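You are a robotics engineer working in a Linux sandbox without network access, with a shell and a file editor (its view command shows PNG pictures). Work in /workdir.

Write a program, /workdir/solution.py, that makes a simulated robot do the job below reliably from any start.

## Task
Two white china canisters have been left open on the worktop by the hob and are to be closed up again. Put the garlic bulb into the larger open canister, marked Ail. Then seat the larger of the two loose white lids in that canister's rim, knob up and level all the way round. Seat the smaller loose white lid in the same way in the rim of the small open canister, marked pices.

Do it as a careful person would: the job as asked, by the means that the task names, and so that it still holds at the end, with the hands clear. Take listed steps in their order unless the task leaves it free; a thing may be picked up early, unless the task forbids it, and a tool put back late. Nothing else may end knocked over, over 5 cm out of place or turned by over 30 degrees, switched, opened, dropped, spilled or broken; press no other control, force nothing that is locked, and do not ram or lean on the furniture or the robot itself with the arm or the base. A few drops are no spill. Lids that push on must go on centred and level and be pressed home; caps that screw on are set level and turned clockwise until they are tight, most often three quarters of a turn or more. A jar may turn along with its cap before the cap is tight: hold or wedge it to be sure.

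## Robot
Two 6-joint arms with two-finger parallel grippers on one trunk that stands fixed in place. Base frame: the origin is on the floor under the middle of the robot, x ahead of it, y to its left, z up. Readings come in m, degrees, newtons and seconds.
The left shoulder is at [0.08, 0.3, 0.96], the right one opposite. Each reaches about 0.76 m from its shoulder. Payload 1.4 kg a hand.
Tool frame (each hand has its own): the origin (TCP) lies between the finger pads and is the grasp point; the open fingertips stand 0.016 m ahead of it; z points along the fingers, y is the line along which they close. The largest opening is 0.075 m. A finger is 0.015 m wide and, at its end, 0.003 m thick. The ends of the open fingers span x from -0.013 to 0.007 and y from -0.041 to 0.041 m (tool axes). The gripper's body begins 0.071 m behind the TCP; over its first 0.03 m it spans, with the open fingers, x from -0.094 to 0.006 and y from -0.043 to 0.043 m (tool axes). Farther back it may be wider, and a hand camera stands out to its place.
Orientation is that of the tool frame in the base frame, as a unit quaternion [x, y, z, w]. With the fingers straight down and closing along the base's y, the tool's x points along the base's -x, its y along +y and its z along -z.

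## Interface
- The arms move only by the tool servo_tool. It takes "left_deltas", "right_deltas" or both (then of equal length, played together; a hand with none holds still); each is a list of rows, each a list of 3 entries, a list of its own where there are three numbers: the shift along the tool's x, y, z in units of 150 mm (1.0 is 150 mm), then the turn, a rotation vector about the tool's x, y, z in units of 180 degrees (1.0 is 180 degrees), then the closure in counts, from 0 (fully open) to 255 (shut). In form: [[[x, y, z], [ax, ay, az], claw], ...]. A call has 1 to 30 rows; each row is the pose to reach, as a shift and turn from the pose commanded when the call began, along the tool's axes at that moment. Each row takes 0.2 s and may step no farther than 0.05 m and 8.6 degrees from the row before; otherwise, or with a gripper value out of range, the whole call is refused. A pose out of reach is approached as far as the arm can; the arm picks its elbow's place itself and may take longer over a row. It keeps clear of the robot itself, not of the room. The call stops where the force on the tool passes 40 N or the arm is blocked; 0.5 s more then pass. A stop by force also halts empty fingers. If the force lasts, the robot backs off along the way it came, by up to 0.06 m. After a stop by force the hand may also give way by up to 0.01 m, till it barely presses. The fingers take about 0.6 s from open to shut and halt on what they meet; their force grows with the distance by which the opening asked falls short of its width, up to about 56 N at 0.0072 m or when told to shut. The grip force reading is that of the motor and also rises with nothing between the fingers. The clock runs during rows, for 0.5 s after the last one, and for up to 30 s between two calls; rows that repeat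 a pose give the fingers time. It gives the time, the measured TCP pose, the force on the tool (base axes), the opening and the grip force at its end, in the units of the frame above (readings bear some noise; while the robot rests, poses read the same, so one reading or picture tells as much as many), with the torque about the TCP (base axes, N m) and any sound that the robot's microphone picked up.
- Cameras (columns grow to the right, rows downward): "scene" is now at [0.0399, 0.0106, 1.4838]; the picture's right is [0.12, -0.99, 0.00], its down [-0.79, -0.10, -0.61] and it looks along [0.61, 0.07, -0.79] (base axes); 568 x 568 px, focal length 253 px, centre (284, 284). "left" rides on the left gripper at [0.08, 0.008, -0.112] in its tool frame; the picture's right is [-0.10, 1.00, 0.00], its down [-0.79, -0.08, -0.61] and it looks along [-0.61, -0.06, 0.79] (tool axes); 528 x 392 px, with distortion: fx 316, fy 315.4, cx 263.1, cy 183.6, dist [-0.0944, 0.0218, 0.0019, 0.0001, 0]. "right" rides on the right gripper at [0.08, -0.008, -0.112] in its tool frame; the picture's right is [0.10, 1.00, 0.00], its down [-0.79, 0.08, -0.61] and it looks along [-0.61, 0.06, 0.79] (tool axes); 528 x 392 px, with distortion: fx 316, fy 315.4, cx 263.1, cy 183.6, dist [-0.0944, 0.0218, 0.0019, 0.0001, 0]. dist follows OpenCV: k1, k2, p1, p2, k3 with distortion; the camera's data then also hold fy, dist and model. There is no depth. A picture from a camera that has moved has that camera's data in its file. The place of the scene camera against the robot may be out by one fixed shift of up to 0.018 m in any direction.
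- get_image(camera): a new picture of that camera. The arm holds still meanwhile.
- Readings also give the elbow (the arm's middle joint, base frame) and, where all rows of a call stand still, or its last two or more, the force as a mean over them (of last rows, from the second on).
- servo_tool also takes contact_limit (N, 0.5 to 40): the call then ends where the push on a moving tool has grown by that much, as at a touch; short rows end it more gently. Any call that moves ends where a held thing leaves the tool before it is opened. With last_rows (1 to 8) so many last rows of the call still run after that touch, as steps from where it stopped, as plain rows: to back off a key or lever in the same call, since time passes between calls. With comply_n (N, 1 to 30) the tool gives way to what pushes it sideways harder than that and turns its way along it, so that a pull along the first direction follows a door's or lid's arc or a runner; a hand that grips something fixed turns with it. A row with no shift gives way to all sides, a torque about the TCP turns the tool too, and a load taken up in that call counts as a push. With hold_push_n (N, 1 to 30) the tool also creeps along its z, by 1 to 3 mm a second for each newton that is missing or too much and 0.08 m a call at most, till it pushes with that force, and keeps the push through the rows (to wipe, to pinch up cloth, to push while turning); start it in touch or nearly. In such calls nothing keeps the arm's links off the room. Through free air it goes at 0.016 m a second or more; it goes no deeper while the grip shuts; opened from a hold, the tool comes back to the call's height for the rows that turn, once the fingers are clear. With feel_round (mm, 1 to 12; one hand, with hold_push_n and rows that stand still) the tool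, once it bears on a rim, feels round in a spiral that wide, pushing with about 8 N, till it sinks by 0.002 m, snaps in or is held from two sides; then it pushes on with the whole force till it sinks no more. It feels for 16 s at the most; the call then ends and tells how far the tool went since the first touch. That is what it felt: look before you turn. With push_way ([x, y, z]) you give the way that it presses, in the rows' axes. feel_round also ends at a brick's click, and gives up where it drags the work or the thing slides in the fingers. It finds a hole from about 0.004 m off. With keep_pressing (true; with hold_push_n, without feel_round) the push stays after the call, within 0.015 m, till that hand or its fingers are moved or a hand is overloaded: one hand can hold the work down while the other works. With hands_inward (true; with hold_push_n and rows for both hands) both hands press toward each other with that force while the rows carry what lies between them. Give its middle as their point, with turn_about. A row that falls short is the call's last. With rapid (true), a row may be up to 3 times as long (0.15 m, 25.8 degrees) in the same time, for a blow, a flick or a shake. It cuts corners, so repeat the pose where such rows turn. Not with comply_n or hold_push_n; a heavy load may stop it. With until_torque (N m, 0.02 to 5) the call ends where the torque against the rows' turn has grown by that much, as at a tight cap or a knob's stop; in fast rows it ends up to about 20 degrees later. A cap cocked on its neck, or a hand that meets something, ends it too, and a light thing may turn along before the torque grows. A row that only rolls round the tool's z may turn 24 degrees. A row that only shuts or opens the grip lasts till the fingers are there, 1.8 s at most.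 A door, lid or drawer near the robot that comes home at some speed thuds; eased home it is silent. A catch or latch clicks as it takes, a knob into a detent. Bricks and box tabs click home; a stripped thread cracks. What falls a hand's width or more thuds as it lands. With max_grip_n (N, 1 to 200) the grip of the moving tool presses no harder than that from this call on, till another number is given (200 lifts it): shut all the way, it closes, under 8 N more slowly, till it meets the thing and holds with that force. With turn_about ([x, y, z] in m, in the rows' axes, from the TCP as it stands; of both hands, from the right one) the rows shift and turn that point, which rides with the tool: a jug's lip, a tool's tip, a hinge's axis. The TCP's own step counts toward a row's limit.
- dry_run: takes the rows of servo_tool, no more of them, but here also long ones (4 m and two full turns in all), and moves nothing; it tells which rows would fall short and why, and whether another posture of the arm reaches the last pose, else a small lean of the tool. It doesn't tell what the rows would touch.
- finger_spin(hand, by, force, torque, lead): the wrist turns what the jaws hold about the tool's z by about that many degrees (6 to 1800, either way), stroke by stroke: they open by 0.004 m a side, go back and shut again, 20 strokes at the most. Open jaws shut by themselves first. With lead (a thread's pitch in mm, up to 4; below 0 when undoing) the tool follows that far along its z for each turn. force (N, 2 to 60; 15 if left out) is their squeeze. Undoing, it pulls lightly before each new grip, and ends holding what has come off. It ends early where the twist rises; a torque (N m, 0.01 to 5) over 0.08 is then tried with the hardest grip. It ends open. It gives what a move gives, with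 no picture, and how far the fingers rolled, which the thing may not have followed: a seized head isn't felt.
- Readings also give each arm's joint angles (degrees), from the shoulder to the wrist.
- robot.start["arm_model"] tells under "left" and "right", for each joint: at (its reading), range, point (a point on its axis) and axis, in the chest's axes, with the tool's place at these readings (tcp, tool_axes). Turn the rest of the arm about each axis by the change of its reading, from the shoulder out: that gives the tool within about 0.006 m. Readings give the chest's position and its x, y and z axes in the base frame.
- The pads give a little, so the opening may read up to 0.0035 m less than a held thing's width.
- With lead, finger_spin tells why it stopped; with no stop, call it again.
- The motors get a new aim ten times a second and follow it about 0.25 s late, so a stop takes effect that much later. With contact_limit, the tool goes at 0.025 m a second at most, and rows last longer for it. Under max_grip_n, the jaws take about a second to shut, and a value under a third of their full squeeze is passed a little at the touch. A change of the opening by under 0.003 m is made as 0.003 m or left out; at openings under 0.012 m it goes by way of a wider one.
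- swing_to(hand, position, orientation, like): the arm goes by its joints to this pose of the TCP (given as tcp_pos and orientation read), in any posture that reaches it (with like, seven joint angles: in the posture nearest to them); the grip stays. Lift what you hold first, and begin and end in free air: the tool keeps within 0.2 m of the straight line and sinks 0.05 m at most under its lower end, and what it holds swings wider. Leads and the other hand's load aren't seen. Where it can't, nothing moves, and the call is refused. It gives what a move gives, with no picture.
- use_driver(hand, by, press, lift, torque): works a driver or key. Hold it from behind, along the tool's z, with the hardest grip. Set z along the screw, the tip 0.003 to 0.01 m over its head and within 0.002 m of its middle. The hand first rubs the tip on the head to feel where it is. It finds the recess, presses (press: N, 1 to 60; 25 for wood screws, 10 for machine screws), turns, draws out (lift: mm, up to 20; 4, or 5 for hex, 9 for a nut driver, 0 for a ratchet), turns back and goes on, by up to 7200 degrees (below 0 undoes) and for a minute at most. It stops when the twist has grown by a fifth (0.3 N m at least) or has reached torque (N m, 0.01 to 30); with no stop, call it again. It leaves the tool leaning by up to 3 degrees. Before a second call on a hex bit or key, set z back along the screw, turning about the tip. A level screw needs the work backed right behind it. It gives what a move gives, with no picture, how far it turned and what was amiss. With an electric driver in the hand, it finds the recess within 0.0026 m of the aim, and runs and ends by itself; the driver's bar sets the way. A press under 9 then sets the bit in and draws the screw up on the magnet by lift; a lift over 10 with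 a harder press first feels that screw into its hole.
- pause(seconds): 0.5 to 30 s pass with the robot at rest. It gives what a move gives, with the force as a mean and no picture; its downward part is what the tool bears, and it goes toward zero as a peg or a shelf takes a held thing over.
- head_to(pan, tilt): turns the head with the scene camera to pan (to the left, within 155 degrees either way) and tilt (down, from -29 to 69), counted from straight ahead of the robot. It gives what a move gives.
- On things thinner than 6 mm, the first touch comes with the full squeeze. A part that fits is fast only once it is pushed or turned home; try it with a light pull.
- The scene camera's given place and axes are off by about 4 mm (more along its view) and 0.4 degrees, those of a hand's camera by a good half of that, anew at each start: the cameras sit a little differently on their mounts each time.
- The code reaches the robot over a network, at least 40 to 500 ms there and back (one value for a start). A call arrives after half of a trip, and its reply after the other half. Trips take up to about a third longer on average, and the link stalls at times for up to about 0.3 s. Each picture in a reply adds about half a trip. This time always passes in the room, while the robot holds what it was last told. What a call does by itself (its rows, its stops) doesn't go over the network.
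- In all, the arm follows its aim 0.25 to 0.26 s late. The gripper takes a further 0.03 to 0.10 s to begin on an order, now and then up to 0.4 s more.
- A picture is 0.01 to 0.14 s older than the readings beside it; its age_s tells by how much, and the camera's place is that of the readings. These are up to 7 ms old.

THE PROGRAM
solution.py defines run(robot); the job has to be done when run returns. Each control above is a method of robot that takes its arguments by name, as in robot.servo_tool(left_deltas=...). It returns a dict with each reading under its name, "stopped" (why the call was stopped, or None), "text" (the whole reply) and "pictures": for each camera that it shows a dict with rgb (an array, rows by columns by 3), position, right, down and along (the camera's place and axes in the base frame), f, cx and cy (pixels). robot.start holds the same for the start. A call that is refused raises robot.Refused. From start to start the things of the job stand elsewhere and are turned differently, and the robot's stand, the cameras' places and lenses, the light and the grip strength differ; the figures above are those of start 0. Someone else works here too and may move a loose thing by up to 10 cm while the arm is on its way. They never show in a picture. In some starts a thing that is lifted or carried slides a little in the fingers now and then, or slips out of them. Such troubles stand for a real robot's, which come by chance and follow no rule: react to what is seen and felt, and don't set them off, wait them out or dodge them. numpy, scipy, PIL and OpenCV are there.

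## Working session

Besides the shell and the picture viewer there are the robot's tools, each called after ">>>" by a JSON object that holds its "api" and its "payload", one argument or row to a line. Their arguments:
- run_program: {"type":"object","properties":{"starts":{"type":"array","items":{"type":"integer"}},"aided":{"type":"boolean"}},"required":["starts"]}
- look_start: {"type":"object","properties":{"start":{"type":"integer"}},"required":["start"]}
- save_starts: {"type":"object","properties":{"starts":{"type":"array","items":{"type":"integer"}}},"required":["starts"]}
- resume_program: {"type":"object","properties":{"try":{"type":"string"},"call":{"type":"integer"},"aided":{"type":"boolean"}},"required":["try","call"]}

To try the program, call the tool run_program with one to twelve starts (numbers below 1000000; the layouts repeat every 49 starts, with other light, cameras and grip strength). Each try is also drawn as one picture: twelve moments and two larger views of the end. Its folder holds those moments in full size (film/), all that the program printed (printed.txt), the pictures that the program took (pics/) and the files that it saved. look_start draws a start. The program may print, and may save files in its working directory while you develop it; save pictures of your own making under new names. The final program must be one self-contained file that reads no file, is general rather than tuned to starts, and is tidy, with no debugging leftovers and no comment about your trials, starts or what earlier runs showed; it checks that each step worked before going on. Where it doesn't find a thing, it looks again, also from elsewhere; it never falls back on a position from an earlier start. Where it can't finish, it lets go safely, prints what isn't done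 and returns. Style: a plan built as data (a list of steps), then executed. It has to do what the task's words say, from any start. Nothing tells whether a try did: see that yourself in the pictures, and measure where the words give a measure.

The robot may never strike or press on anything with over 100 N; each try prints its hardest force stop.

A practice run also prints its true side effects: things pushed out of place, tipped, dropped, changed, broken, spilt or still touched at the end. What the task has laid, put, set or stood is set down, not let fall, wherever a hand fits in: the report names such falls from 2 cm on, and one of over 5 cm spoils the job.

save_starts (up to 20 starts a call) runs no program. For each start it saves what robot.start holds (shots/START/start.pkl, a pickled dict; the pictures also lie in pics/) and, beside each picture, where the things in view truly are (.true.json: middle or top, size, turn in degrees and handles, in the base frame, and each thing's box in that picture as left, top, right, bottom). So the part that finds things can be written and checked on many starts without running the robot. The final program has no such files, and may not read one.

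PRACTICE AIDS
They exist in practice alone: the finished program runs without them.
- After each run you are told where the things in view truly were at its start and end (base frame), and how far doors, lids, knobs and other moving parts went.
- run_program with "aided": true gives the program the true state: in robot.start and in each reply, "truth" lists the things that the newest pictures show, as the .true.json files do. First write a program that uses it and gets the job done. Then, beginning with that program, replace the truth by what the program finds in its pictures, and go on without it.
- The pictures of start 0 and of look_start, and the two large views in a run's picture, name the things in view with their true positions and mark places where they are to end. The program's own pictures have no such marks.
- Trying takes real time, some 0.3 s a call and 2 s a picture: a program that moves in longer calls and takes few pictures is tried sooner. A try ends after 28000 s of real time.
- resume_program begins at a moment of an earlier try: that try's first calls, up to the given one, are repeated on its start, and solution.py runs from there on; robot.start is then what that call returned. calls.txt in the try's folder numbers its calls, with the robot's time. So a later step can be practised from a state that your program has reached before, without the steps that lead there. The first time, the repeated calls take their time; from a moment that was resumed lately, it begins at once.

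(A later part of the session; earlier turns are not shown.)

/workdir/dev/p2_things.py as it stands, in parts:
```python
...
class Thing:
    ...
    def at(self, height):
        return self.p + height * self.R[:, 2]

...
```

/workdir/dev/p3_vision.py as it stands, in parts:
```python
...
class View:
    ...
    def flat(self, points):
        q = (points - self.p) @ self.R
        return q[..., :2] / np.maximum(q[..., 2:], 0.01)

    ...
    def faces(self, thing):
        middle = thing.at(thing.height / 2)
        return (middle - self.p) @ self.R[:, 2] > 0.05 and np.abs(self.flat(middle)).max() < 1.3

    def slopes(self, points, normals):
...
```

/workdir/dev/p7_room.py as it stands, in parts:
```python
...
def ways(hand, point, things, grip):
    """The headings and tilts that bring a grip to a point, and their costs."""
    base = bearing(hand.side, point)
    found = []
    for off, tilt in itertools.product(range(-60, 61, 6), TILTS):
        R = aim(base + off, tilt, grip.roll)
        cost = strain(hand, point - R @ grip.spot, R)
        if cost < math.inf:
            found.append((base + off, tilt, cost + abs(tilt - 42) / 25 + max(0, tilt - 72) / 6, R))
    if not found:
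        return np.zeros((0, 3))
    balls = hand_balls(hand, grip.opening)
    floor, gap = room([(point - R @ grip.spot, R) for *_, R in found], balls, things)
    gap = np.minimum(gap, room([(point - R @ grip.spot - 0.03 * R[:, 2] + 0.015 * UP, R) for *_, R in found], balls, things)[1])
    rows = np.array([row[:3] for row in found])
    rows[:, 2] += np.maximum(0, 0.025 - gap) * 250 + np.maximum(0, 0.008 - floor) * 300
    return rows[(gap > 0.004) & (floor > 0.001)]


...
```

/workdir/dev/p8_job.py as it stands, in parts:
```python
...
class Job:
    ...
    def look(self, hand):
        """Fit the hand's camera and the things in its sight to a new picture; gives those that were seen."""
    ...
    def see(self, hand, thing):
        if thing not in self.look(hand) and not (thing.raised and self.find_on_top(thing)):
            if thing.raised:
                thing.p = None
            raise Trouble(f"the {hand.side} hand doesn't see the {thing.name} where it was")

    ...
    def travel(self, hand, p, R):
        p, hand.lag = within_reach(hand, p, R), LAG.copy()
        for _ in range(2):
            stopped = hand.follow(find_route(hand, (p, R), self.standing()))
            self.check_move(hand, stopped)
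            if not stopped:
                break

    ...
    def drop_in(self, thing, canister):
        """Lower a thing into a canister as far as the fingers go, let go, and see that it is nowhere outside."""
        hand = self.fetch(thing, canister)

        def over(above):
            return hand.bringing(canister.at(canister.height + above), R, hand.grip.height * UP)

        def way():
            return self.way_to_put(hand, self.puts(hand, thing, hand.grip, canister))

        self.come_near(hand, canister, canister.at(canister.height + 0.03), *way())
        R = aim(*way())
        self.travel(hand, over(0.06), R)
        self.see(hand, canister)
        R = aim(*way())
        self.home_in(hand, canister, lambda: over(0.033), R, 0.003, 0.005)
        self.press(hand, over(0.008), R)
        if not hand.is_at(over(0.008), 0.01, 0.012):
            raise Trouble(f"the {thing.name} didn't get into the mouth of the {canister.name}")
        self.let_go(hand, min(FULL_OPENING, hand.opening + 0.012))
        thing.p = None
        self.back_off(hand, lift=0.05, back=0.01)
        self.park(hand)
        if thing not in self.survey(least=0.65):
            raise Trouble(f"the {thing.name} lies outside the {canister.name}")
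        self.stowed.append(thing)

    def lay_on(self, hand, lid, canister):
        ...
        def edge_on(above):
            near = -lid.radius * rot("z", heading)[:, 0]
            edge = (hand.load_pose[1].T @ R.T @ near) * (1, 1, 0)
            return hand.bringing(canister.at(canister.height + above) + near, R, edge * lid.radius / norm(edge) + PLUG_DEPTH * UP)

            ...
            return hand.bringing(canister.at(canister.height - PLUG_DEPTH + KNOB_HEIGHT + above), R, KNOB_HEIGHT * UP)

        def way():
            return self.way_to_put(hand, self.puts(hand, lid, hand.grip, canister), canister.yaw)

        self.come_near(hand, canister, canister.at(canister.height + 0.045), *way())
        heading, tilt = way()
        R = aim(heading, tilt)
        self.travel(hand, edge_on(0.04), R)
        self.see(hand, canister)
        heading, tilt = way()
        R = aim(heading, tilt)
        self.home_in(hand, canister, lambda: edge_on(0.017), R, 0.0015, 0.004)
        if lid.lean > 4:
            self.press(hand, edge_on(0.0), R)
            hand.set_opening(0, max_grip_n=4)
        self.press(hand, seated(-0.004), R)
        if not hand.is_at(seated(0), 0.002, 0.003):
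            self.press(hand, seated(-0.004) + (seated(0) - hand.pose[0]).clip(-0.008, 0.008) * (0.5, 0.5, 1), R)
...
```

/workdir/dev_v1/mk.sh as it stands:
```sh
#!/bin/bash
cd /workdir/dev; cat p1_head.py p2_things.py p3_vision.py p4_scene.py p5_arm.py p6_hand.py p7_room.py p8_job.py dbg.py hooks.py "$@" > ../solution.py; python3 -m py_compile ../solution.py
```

```bash
cd /workdir/dev; grep -v "send" /tmp/fake/24/dbg.txt | head -30 | cut -c1-260; ls /tmp/fake/24 | head -30; grep -v send /tmp/fake/8/dbg.txt | cut -c1-220 | head -70
```

```text
[3 7s] survey lc(715,-71,37)0.90 sc(734,100,42)0.91 ll(490,39,14)0.98 sl(550,174,10)0.99 gg(705,293,0)0.97
[3 7s] PLAN garlic cost 6.8 left grip 2/0 way [-0.6 53. ] off bearing -0 off axis -1 None
[5 11s] look left sc:0.98/0.64 gg:0.99/1.00 shift [ 2.3  5.  -3.9] twist [-0.5 -0.1 -0.5] tilt 53 
[7 13s] look left sc:0.97/0.42 gg:1.00/1.00 shift [ 2.2  5.1 -4.6] twist [-0.5 -0.2 -0.5] tilt 53 
[9 15s] look left sc:0.99/0.19 gg:1.00/1.00 shift [ 2.3  5.1 -4.7] twist [-0.5 -0.3 -0.5] tilt 53 
[12 19s] look left sc:0.98/0.32 shift [ 2.1  5.2 -4.5] twist [-0.5 -0.3 -0.4] tilt 53 LOAD 0.99 0.70 grip [ 0.  -0.   1.8] lean 0.1 yaw 0 TRUE [0.705, 0.288, 0.966] yaw -54 tilt 0 z 0
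[12 19s] PUT [-29.5  88. ] tilt now 53
[14 24s] look left lc:0.98/0.45 sc:0.91/0.17 shift [ 1.3  5.5 -1.7] twist [-0.3  0.1 -0.4] tilt 64 LOAD 0.99 0.70 grip [ 0.  -0.   1.8] lean 10.5 yaw -29 TRUE [0.598, -0.008, 1.081] yaw -82 tilt 10 z 0
[14 24s] PUT [-29.5  88. ] tilt now 64
[16 26s] look left  shift [ 1.3  5.5 -1.7] twist [-0.3  0.1 -0.4] tilt 88 LOAD 0.99 0.70 grip [ 0.  -0.   1.8] lean 35.0 yaw -29 TRUE [0.711, -0.071, 1.075] yaw -82 tilt 35 z 0
[16 26s] TROUBLE the left hand doesn't see the large canister where it was
[19 34s] survey lc(715,-71,38)0.90 sc(734,101,39)0.91 ll(490,39,14)0.98 sl(550,174,10)0.99 gg(325,349,11)0.97
[19 34s] PUT [-29.5  88. ] tilt now 35
[21 39s] look left lc:0.98/0.56 sc:0.96/0.31 shift [ 2.1  5.6 -1.9] twist [-0.2  0.2 -0.5] tilt 56 LOAD 0.99 0.70 grip [ 0.  -0.   1.8] lean 2.9 yaw -29 TRUE [0.601, -0.008, 1.078] yaw -82 tilt 3 z 0
[21 39s] PUT [-29.6  88. ] tilt now 56
[23 42s] look left  shift [ 2.1  5.6 -1.9] twist [-0.2  0.2 -0.5] tilt 88 LOAD 0.99 0.70 grip [ 0.  -0.   1.8] lean 35.0 yaw -29 TRUE [0.71, -0.071, 1.075] yaw -82 tilt 35 z 0
[23 42s] TROUBLE the left hand doesn't see the large canister where it was
[26 50s] survey lc(715,-71,38)0.90 sc(733,100,39)0.91 ll(490,39,14)0.98 sl(550,174,10)0.99 gg(325,349,11)0.97
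[26 50s] PUT [-29.6  88. ] tilt now 35
[28 55s] look left lc:0.98/0.56 sc:0.95/0.31 shift [ 2.1  5.5 -2. ] twist [-0.2  0.1 -0.5] tilt 56 LOAD 0.99 0.70 grip [ 0.  -0.   1.8] lean 3.0 yaw -29 TRUE [0.6, -0.008, 1.079] yaw -82 tilt 3 z 0
[28 55s] PUT [-29.5  88. ] tilt now 56
[30 58s] look left  shift [ 2.1  5.5 -2. ] twist [-0.2  0.1 -0.5] tilt 88 LOAD 0.99 0.70 grip [ 0.  -0.   1.8] lean 35.0 yaw -29 TRUE [0.71, -0.07, 1.075] yaw -82 tilt 35 z 0
[30 58s] TROUBLE the left hand doesn't see the large canister where it was
[33 66s] survey lc(715,-71,39)0.90 sc(733,100,38)0.91 ll(490,39,14)0.98 sl(550,174,10)0.99 gg(325,349,11)0.97
[33 66s] PUT [-29.5  88. ] tilt now 35
[35 71s] look left lc:0.98/0.56 sc:0.97/0.31 shift [ 2.1  5.5 -2. ] twist [-0.2  0.2 -0.5] tilt 56 LOAD 0.99 0.70 grip [ 0.  -0.   1.8] lean 3.0 yaw -29 TRUE [0.6, -0.008, 1.079] yaw -82 tilt 3 z 0
[35 71s] PUT [-29.5  88. ] tilt now 56
[37 73s] look left  shift [ 2.1  5.5 -2. ] twist [-0.2  0.2 -0.5] tilt 88 LOAD 0.99 0.70 grip [ 0.  -0.   1.8] lean 35.0 yaw -29 TRUE [0.71, -0.071, 1.075] yaw -82 tilt 35 z 0
[37 73s] TROUBLE the left hand doesn't see the large canister where it was
[40 81s] survey lc(715,-71,39)0.90 sc(733,100,38)0.91 ll(490,39,14)0.98 sl(550,174,10)0.99 gg(325,349,11)0.97
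d005_left.jpg
d007_left.jpg
d009_left.jpg
d012_left.jpg
d014_left.jpg
d016_left.jpg
d021_left.jpg
d023_left.jpg
d028_left.jpg
d030_left.jpg
d035_left.jpg
d037_left.jpg
d042_left.jpg
d044_left.jpg
d049_left.jpg
d051_left.jpg
d056_left.jpg
d058_left.jpg
d063_left.jpg
d065_left.jpg
d069_left.jpg
d071_left.jpg
dbg.txt
log.pkl
[3 7s] survey lc(649,-196,50)0.91 sc(729,5,37)0.88 ll(541,-96,10)0.98 sl(605,66,58)0.98 gg(762,191,0)0.98
[3 7s] PLAN garlic cost 21.2 left grip 8/25 way [-14.8  62. ] off bearing -6 off axis -15 (array([52.5,  2.5, 90. ]), 0)
[5 12s] look left lc:1.00/0.10 sc:0.99/0.51 sl:0.96/0.12 gg:0.99/1.00 shift [-10.9 -15.4  -5. ] twist [-0.2 -3.2 -0.2] tilt 57 
[5 12s] TROUBLE the left hand doesn't reach the garlic that way
[9 19s] survey lc(648,-196,50)0.91 sc(729,6,35)0.88 ll(541,-96,10)0.98 sl(606,66,58)0.98 gg(762,192,0)0.98
[9 19s] PLAN garlic cost 33.5 left grip 8/-35 way [ 3.2 65. ] off bearing 12 off axis 3 (array([65., -5., 90.]), 0)
[11 24s] look left gg:0.99/1.00 shift [-11.1 -15.   -5.8] twist [-0.4 -3.2 -0. ] tilt 57 
[13 26s] look left gg:0.99/1.00 shift [-11.  -15.1  -5.7] twist [-0.4 -3.2 -0. ] tilt 65 
[16 29s] look left gg:0.99/0.96 shift [-11.1 -15.1  -5.6] twist [-0.4 -3.2 -0.1] tilt 65 
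[19 32s] look left  shift [-11.1 -15.1  -5.6] twist [-0.4 -3.2 -0.1] tilt 65 LOAD 0.98 0.88 grip [ 8.2 -0.   7.8] lean 1.0 yaw -0 TRUE [0.764, 0.201, 0.969] yaw -117 tilt 0 z 0
[19 32s] PUT [-24.7  59. ] tilt now 65
[21 39s] look left lc:0.98/0.22 sc:0.99/0.61 shift [-11.8 -15.8  -5.7] twist [-0.5 -3.2 -0.2] tilt 59 LOAD 0.90 0.89 grip [ 7.7 -0.   8.7] lean 5.4 yaw -28 TRUE [0.659, -0.043, 0.966] yaw -144 tilt 6 z 0
[23 40s] look left lc:0.98/0.26 sc:0.99/0.46 shift [-11.8 -15.7  -5.7] twist [-0.5 -3.2 -0.2] tilt 59 LOAD 0.91 0.88 grip [8.1 0.  7.9] lean 6.9 yaw -28 TRUE [0.658, -0.042, 0.936] yaw -145 tilt 5 z 0
[29 52s] survey lc(648,-196,51)0.91 sc(729,6,34)0.88 ll(541,-96,10)0.98 sl(606,66,58)0.98 gg(650,-50,-28)0.98
[29 52s] PLAN garlic cost 6.1 right grip 2/0 way [-13.  53.] off bearing -36 off axis 15 None
[31 57s] look right lc:0.98/0.65 sc:0.98/0.73 ll:0.98/0.53 sl:0.97/1.00 gg:0.99/0.98 shift [-8.3 -6.1  2.9] twist [2.1 1.1 0. ] tilt 44 
[33 60s] look right lc:0.99/0.24 sc:0.99/0.70 ll:0.98/0.05 sl:0.97/0.16 gg:0.98/0.88 shift [-9.  -6.   3.3] twist [2.2 1.1 0. ] tilt 56 
[35 62s] look right lc:0.97/0.18 sc:0.99/0.45 gg:0.99/0.82 shift [-8.8 -6.2  3.6] twist [2.2 1.2 0.1] tilt 56 
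[38 66s] look right lc:0.98/0.32 sc:0.98/0.63 shift [-9.  -6.1  3.5] twist [2.2 1.2 0.1] tilt 56 LOAD 0.93 0.71 grip [ 0.1 -0.   2. ] lean 0.0 yaw -28 TRUE [0.652, -0.043, 0.965] yaw -144 tilt 0 z 0
[38 66s] PUT [10. 50.] tilt now 56
[40 71s] look right lc:0.98/0.41 sc:0.92/0.92 ll:0.99/0.52 sl:0.99/0.90 shift [-8.3 -4.7  3.8] twist [2.2 1.3 0. ] tilt 34 LOAD 0.57 0.71 grip [ 0.1 -0.   2. ] lean 22.1 yaw -5 TRUE [0.52, -0.209, 1.079] yaw -121 tilt 21
[40 71s] PUT [10. 50.] tilt now 34
[42 73s] look right lc:0.96/0.44 sc:0.94/0.87 shift [-7.9 -5.6  3.5] twist [ 2.   1.4 -0. ] tilt 50 LOAD 0.99 0.71 grip [ 0.1 -0.   2. ] lean 5.9 yaw -5 TRUE [0.647, -0.188, 1.076] yaw -121 tilt 5 z 0
[42 73s] PUT [10.1 50. ] tilt now 50
[44 75s] look right lc:0.97/0.48 sc:0.98/0.83 shift [-8.1 -5.6  3.6] twist [ 2.   1.3 -0. ] tilt 50 LOAD 0.98 0.71 grip [ 0.1 -0.   2. ] lean 5.9 yaw -5 TRUE [0.655, -0.186, 1.05] yaw -121 tilt 5 z 0
[50 85s] survey lc(649,-196,52)0.91 sc(728,5,33)0.88 ll(541,-95,9)0.98 sl(606,67,59)0.98
[51 85s] survey lc(649,-196,52)0.91 sc(728,5,33)0.88 ll(541,-95,9)0.98 sl(606,67,59)0.98
[51 85s] PLAN large lid cost 1.6 right grip 2/0 way [47. 53.] off bearing 24 off axis 38 None
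[53 89s] look right lc:0.98/0.40 sc:0.98/0.69 ll:0.96/1.00 sl:0.96/1.00 shift [-9.6 -3.1  3.3] twist [2.4 1.1 0.1] tilt 53 
[55 91s] look right lc:0.98/0.22 sc:0.98/0.74 ll:0.98/1.00 sl:0.98/1.00 shift [-9.1 -3.8  3.3] twist [2.2 1.2 0.1] tilt 53 
[58 94s] look right lc:0.98/0.17 sc:0.99/0.61 ll:0.98/0.92 sl:0.93/0.40 shift [-9.1 -3.7  3.3] twist [2.3 1.1 0.1] tilt 53 
[61 98s] look right lc:0.99/0.23 sc:0.99/0.38 shift [-9.6 -3.9  3.2] twist [2.3 1.1 0.1] tilt 53 LOAD 0.84 0.81 grip [0.  0.  1.8] lean 0.1 yaw 9 TRUE [0.542, -0.088, 0.958] yaw 99 tilt 0 z 0
[61 98s] PUT [-0.6 52.9] tilt now 53
[63 101s] look right lc:0.99/0.27 sc:0.92/0.90 sl:0.98/0.43 shift [-7.3 -4.3  4.7] twist [ 2.3  1.4 -0.1] tilt 37 LOAD 0.63 0.81 grip [-0.1  0.   1.9] lean 16.2 yaw -38 TRUE [0.514, -0.185, 1.078] yaw 52 tilt 16 z 0
[63 101s] PUT [-0.5 52.8] tilt now 37
[65 103s] look right lc:0.94/0.35 sc:0.95/0.33 shift [-7.  -4.7  3.8] twist [2.2 1.4 0. ] tilt 53 LOAD 0.98 0.81 grip [0.  0.  1.8] lean 0.2 yaw -38 TRUE [0.654, -0.187, 1.062] yaw 52 tilt 0 z 0
[65 103s]     REL est [-0.1 -0.9 39.1] lean 0.2 dyaw 0 TRUE [-1.  -1.  39.5] lean 0 dyaw 0 can [0.655, -0.186, 0.955]
[65 103s] PUT [-0.7 52.9] tilt now 53
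[67 105s] look right lc:0.97/0.30 sc:0.96/0.37 shift [-7.4 -4.8  3.7] twist [ 2.2  1.3 -0. ] tilt 53 LOAD 0.97 0.81 grip [0.  0.  1.8] lean 0.1 yaw -38 TRUE [0.655, -0.186, 1.039] yaw 52 tilt 0 z 0
[67 105s]     REL est [-0.5 -0.1 17.1] lean 0.1 dyaw 0 TRUE [ 0.   0.  16.5] lean 0 dyaw 0 can [0.655, -0.186, 0.955]
[73 112s] look right lc:0.99/0.13 sc:0.90/0.60 ll:0.98/0.56 shift [-7.4 -5.1  4. ] twist [2.1 1.4 0. ] tilt 53 
[73 112s]     REL est [0.3 0.  0.1] lean 0.5 dyaw 0 TRUE [ 0.   0.  -0.5] lean 0 dyaw 0 can [0.655, -0.186, 0.955]
[75 114s] look right lc:0.99/0.16 sc:0.93/1.00 ll:0.98/0.57 shift [-7.3 -5.1  4.5] twist [ 2.1  1.4 -0. ] tilt 53 
[75 114s]     REL est [0.2 0.1 0.2] lean 0.4 dyaw -0 TRUE [ 0.   0.  -0.5] lean 0 dyaw 0 can [0.655, -0.186, 0.955]
[77 117s] survey lc(649,-195,52)0.91 sc(729,6,33)0.88 sl(606,67,59)0.98
[77 117s] PLAN small lid cost 12.5 left grip 2/0 way [ 0.9 59. ] off bearing 24 off axis 32 None
[79 122s] look left lc:0.99/0.21 sc:0.99/0.76 sl:0.98/0.99 shift [-11.1 -14.3  -6.3] twist [-0.3 -3.3 -0.1] tilt 51 
[81 123s] look left lc:0.99/0.13 sc:0.98/0.79 sl:0.98/0.95 shift [-11.2 -14.1  -5.9] twist [-0.2 -3.3 -0.2] tilt 59 
[84 126s] look left sc:0.99/0.46 sl:0.98/0.73 shift [-11.2 -14.2  -5.6] twist [-0.2 -3.2 -0.3] tilt 59 
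[87 130s] look left sc:0.99/0.69 shift [-11.2 -14.2  -5.4] twist [-0.3 -3.2 -0.2] tilt 59 LOAD 0.61 0.72 grip [-0.2 -0.   2.3] lean 0.4 yaw 60 TRUE [0.607, 0.079, 0.958] yaw -30 tilt 0 z 0
[87 130s] PUT [-25.8  80. ] tilt now 59
[89 132s] look left lc:0.97/0.52 sc:0.95/0.71 shift [ -9.1 -15.9  -4.2] twist [-0.3 -2.8 -0.2] tilt 56 LOAD 0.99 0.72 grip [-0.3 -0.   2.2] lean 2.7 yaw 33 TRUE [0.61, 0.075, 1.056] yaw -56 tilt 2 z 0
[89 132s] PUT [-26.2  80. ] tilt now 56
[91 134s] look left  shift [ -9.1 -15.9  -4.2] twist [-0.3 -2.8 -0.2] tilt 80 LOAD 0.99 0.72 grip [-0.3 -0.   2.2] lean 21.7 yaw 33 TRUE [0.726, 0.02, 1.052] yaw -57 tilt 21 z 0
[91 134s]     REL est [-6.2  3.1 51.4] lean 21.7 dyaw 0 TRUE [-9.   4.  51.5] lean 21 dyaw 0 can [0.735, 0.016, 0.944]
[91 134s] TROUBLE the left hand doesn't see the small canister where it was
[94 142s] survey lc(649,-196,52)0.91 sc(729,6,33)0.88 sl(320,348,70)0.98
[94 142s] PUT [-26.3  80. ] tilt now 35
[96 147s] look left lc:0.97/0.55 sc:0.96/0.71 shift [ -9.1 -15.9  -4.1] twist [-0.3 -2.8 -0.2] tilt 56 LOAD 0.99 0.72 grip [-0.3  0.   2.2] lean 2.3 yaw 33 TRUE [0.609, 0.078, 1.055] yaw -57 tilt 2 z 0
[96 147s] PUT [-26.3  80. ] tilt now 56
[98 149s] look left  shift [ -9.1 -15.9  -4.1] twist [-0.3 -2.8 -0.2] tilt 80 LOAD 0.99 0.72 grip [-0.2  0.   2.2] lean 21.7 yaw 33 TRUE [0.726, 0.02, 1.052] yaw -57 tilt 21 z 0
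[98 149s]     REL est [-6.3  3.2 51.4] lean 21.7 dyaw -0 TRUE [-9.   4.  51.5] lean 21 dyaw 0 can [0.735, 0.016, 0.944]
[98 149s] TROUBLE the left hand doesn't see the small canister where it was
[101 157s] survey lc(649,-196,52)0.91 sc(729,6,33)0.88 sl(320,348,70)0.98
[101 157s] PUT [-26.3  80. ] tilt now 35
[103 161s] look left lc:0.97/0.55 sc:0.95/0.71 shift [ -9.1 -15.9  -4. ] twist [-0.3 -2.8 -0.2] tilt 56 LOAD 0.99 0.72 grip [-0.3  0.   2.2] lean 2.4 yaw 33 TRUE [0.609, 0.078, 1.055] yaw -57 tilt 2 z 0
[103 161s] PUT [-26.4  80. ] tilt now 56
[105 164s] look left  shift [ -9.1 -15.9  -4. ] twist [-0.3 -2.8 -0.2] tilt 80 LOAD 0.99 0.73 grip [-0.2  0.   2.2] lean 21.7 yaw 33 TRUE [0.726, 0.02, 1.052] yaw -57 tilt 21 z 0
[105 164s]     REL est [-6.3  3.2 51.4] lean 21.7 dyaw -0 TRUE [-9.   4.  51.5] lean 21 dyaw 0 can [0.735, 0.016, 0.944]
[105 164s] TROUBLE the left hand doesn't see the small canister where it was
```

```bash
cd /workdir/dev; python3 - <<'E'
s=open('p3_vision.py').read()
s=s.replace('''        middle = thing.at(thing.height / 2)
        return (middle - self.p) @ self.R[:, 2] > 0.05 and np.abs(self.flat(middle)).max() < 1.3
''','''        return any((point - self.p) @ self.R[:, 2] > 0.05 and np.abs(self.flat(point)).max() < 1.3
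                   for point in (thing.at(thing.height / 2), thing.at(thing.height)))
''')
open('p3_vision.py','w').write(s)
s=open('p8_job.py').read()
s=s.replace('''        self.travel(hand, over(0.06), R)
        self.see(hand, canister)
''','''        self.travel(hand, over(0.06), R)
        self.look(hand)
''')
s=s.replace('''        self.travel(hand, edge_on(0.04), R)
        self.see(hand, canister)
''','''        self.travel(hand, edge_on(0.04), R)
        self.look(hand)
''')
open('p8_job.py','w').write(s)
s=open('p7_room.py').read()
s=s.replace("max(0, tilt - 72) / 6","max(0, tilt - 66) / 4")
open('p7_room.py','w').write(s)
E
./mk.sh; export OMP_NUM_THREADS=1; time python3 fake.py 24 8 46 5
```

```text
24 cpu 59 t 324 calls 250 g 11 L 3/0 l 200/27 {'top': -0.011, 'fall garlic': 0.098} seat the large lid on the large canister: the large lid isn't seated true
seat the large lid on the large canister: the large lid isn't seated true
seat the small lid on the small canister: the small lid isn't seated true
seat the small lid on the small canister: the left hand doesn't get into place at the small canister
seat the small lid on the small canister: the left hand doesn't get into place at the small canister
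seat the small lid on the small canister: the left hand doesn't get into place at the small canister
seat the small lid on the small canister: the left hand doesn't get into place at the small canister
seat the small lid on the small canister: the left hand doesn't get into place at the small canister
seat the small lid on the small canister: the left hand doesn't get into place at the small canister
seat the small lid on the small canister: the left hand doesn't get into place at the small canister
Not done: seat the small lid on the small canister
8 cpu 34 t 191 calls 135 g 2 L 0/-0 l 2/1 {'top': -0.01, 'fall garlic': 0.094} put the garlic into the large canister: the left hand doesn't reach the garlic that way
seat the small lid on the small canister: the small lid isn't seated true
46 cpu 39 t 192 calls 107 g 346 L 180/3 l 241/-30 {'top': -0.014} put the garlic into the large canister: the left hand didn't get hold of the garlic
put the garlic into the large canister: the left hand didn't get hold of the garlic
put the garlic into the large canister: the left hand didn't get hold of the garlic
put the garlic into the large canister: the left hand didn't get hold of the garlic
put the garlic into the large canister: the left hand didn't get hold of the garlic
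put the garlic into the large canister: the left hand didn't get hold of the garlic
put the garlic into the large canister: the left hand didn't get hold of the garlic
put the garlic into the large canister: the left hand didn't get hold of the garlic
Not done: put the garlic into the large canister; seat the large lid on the large canister; seat the small lid on the small canister
5 cpu 29 t 214 calls 158 g 10 L 0/0 l 1/-1 {'top': -0.012, 'fall garlic': 0.098} seat the large lid on the large canister: the large lid isn't seated true
seat the small lid on the small canister: the small lid isn't seated true
real	1m30.068s
user	2m41.316s
sys	0m1.678s
```

>>> {"api": "run_program", "payload": {
  "starts": [18,24],
  "aided": true
}}

```text
start 18: the program ran to its end; ended at 152 s after 78 calls; force stops 0; side effects: none; picture: runs/018_start18/film.png
truly, at the start (base frame, m): garlic bulb middle [0.49, 0.228, 0.926], turned -153.0 degrees; garlic canister middle [0.574, -0.027, 0.955], turned -68.0 degrees; garlic canister lid middle [0.445, 0.049, 0.918], turned -45.0 degrees; spice canister lid middle [0.383, 0.14, 0.918], turned -179.0 degrees; spice canister middle [0.602, 0.148, 0.944], turned 84.0 degrees; dishwasher program dial middle [0.459, -0.102, 0.777], turned to 0.0 degrees (shut 0.0, open 240.0); dishwasher power button middle [0.423, -0.053, 0.771], slid to -0.0 (shut 0.0, open 0.002); dishwasher start button middle [0.664, -0.294, 0.771], slid to -0.0 (shut 0.0, open 0.002); salt canister middle [0.75, -0.071, 0.955], turned -135.0 degrees; salt canister lid middle [0.75, -0.071, 1.022], turned -135.0 degrees
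truly, at the end (base frame, m): garlic canister middle [0.574, -0.027, 0.955], turned -68.0 degrees; garlic canister lid middle [0.575, -0.028, 1.022], turned -68.0 degrees; spice canister lid middle [0.603, 0.148, 1.0], turned 174.0 degrees; spice canister middle [0.602, 0.148, 0.944], turned 84.0 degrees; dishwasher program dial middle [0.459, -0.102, 0.777], turned to 0.0 degrees (shut 0.0, open 240.0)
truly, parts that move: dishwasher program dial turns from 0 (shut) to 240 (open) degrees: 0 at the start, 0 to 0 on the way, 0 at the end; dishwasher power button slides from 0 (shut) to 2 (open) mm: -0 at the start, -0 to -0 on the way, -0 at the end; dishwasher start button slides from 0 (shut) to 2 (open) mm: -0 at the start, -0 to -0 on the way, -0 at the end

start 24: the program ran to its end; ended at 514 s after 265 calls; force stops 2, the hardest at 40 N; side effects: none; picture: runs/018_start24/film.png
truly, at the start (base frame, m): garlic bulb middle [0.71, 0.288, 0.926], turned -54.0 degrees; garlic canister middle [0.72, -0.076, 0.955], turned 41.0 degrees; garlic canister lid middle [0.495, 0.034, 0.918], turned -166.0 degrees; spice canister lid middle [0.555, 0.169, 0.918], turned 11.0 degrees; spice canister middle [0.738, 0.095, 0.944], turned -53.0 degrees; dishwasher program dial middle [0.53, -0.102, 0.777], turned to 0.0 degrees (shut 0.0, open 240.0); dishwasher power button middle [0.494, -0.053, 0.771], slid to -0.0 (shut 0.0, open 0.002); dishwasher start button middle [0.734, -0.294, 0.771], slid to -0.0 (shut 0.0, open 0.002)
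truly, at the end (base frame, m): garlic canister middle [0.72, -0.077, 0.955], turned 41.0 degrees; garlic canister lid middle [0.726, -0.075, 1.022], turned 126.0 degrees; spice canister lid middle [0.555, 0.168, 0.918], turned 67.0 degrees; spice canister middle [0.738, 0.096, 0.944], turned -52.0 degrees
truly, parts that move: dishwasher program dial turns from 0 (shut) to 240 (open) degrees: 0 at the start, 0 to 0 on the way, 0 at the end; dishwasher power button slides from 0 (shut) to 2 (open) mm: -0 at the start, -0 to -0 on the way, -0 at the end; dishwasher start button slides from 0 (shut) to 2 (open) mm: -0 at the start, -0 to -0 on the way, -0 at the end
seat the large lid on the large canister: the large lid isn't seated true
seat the small lid on the small canister: the small lid isn't seated true
seat the small lid on the small canister: the left hand stopped in row 6 (left hand): the force on the tool passed its limit at 40 N (the readings are from after the stop); the commanded pose is now the measured one
seat the small lid on the small canister: the left hand stopped in row 3 (left hand): the force on the tool passed its limit at 40 N (the readings are from after the stop); the commanded pose is now the measured one
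seat the small lid on the small canister: the left hand doesn't see the small canister where it was
seat the small lid on the small canister: the small lid isn't seated true
seat the small lid on the small canister: the left hand doesn't see the small canister where it was
seat the small lid on the small canister: the small lid isn't seated true
seat the small lid on the small canister: the left hand doesn't see the small canister where it was
Not done: seat the small lid on the small canister
```

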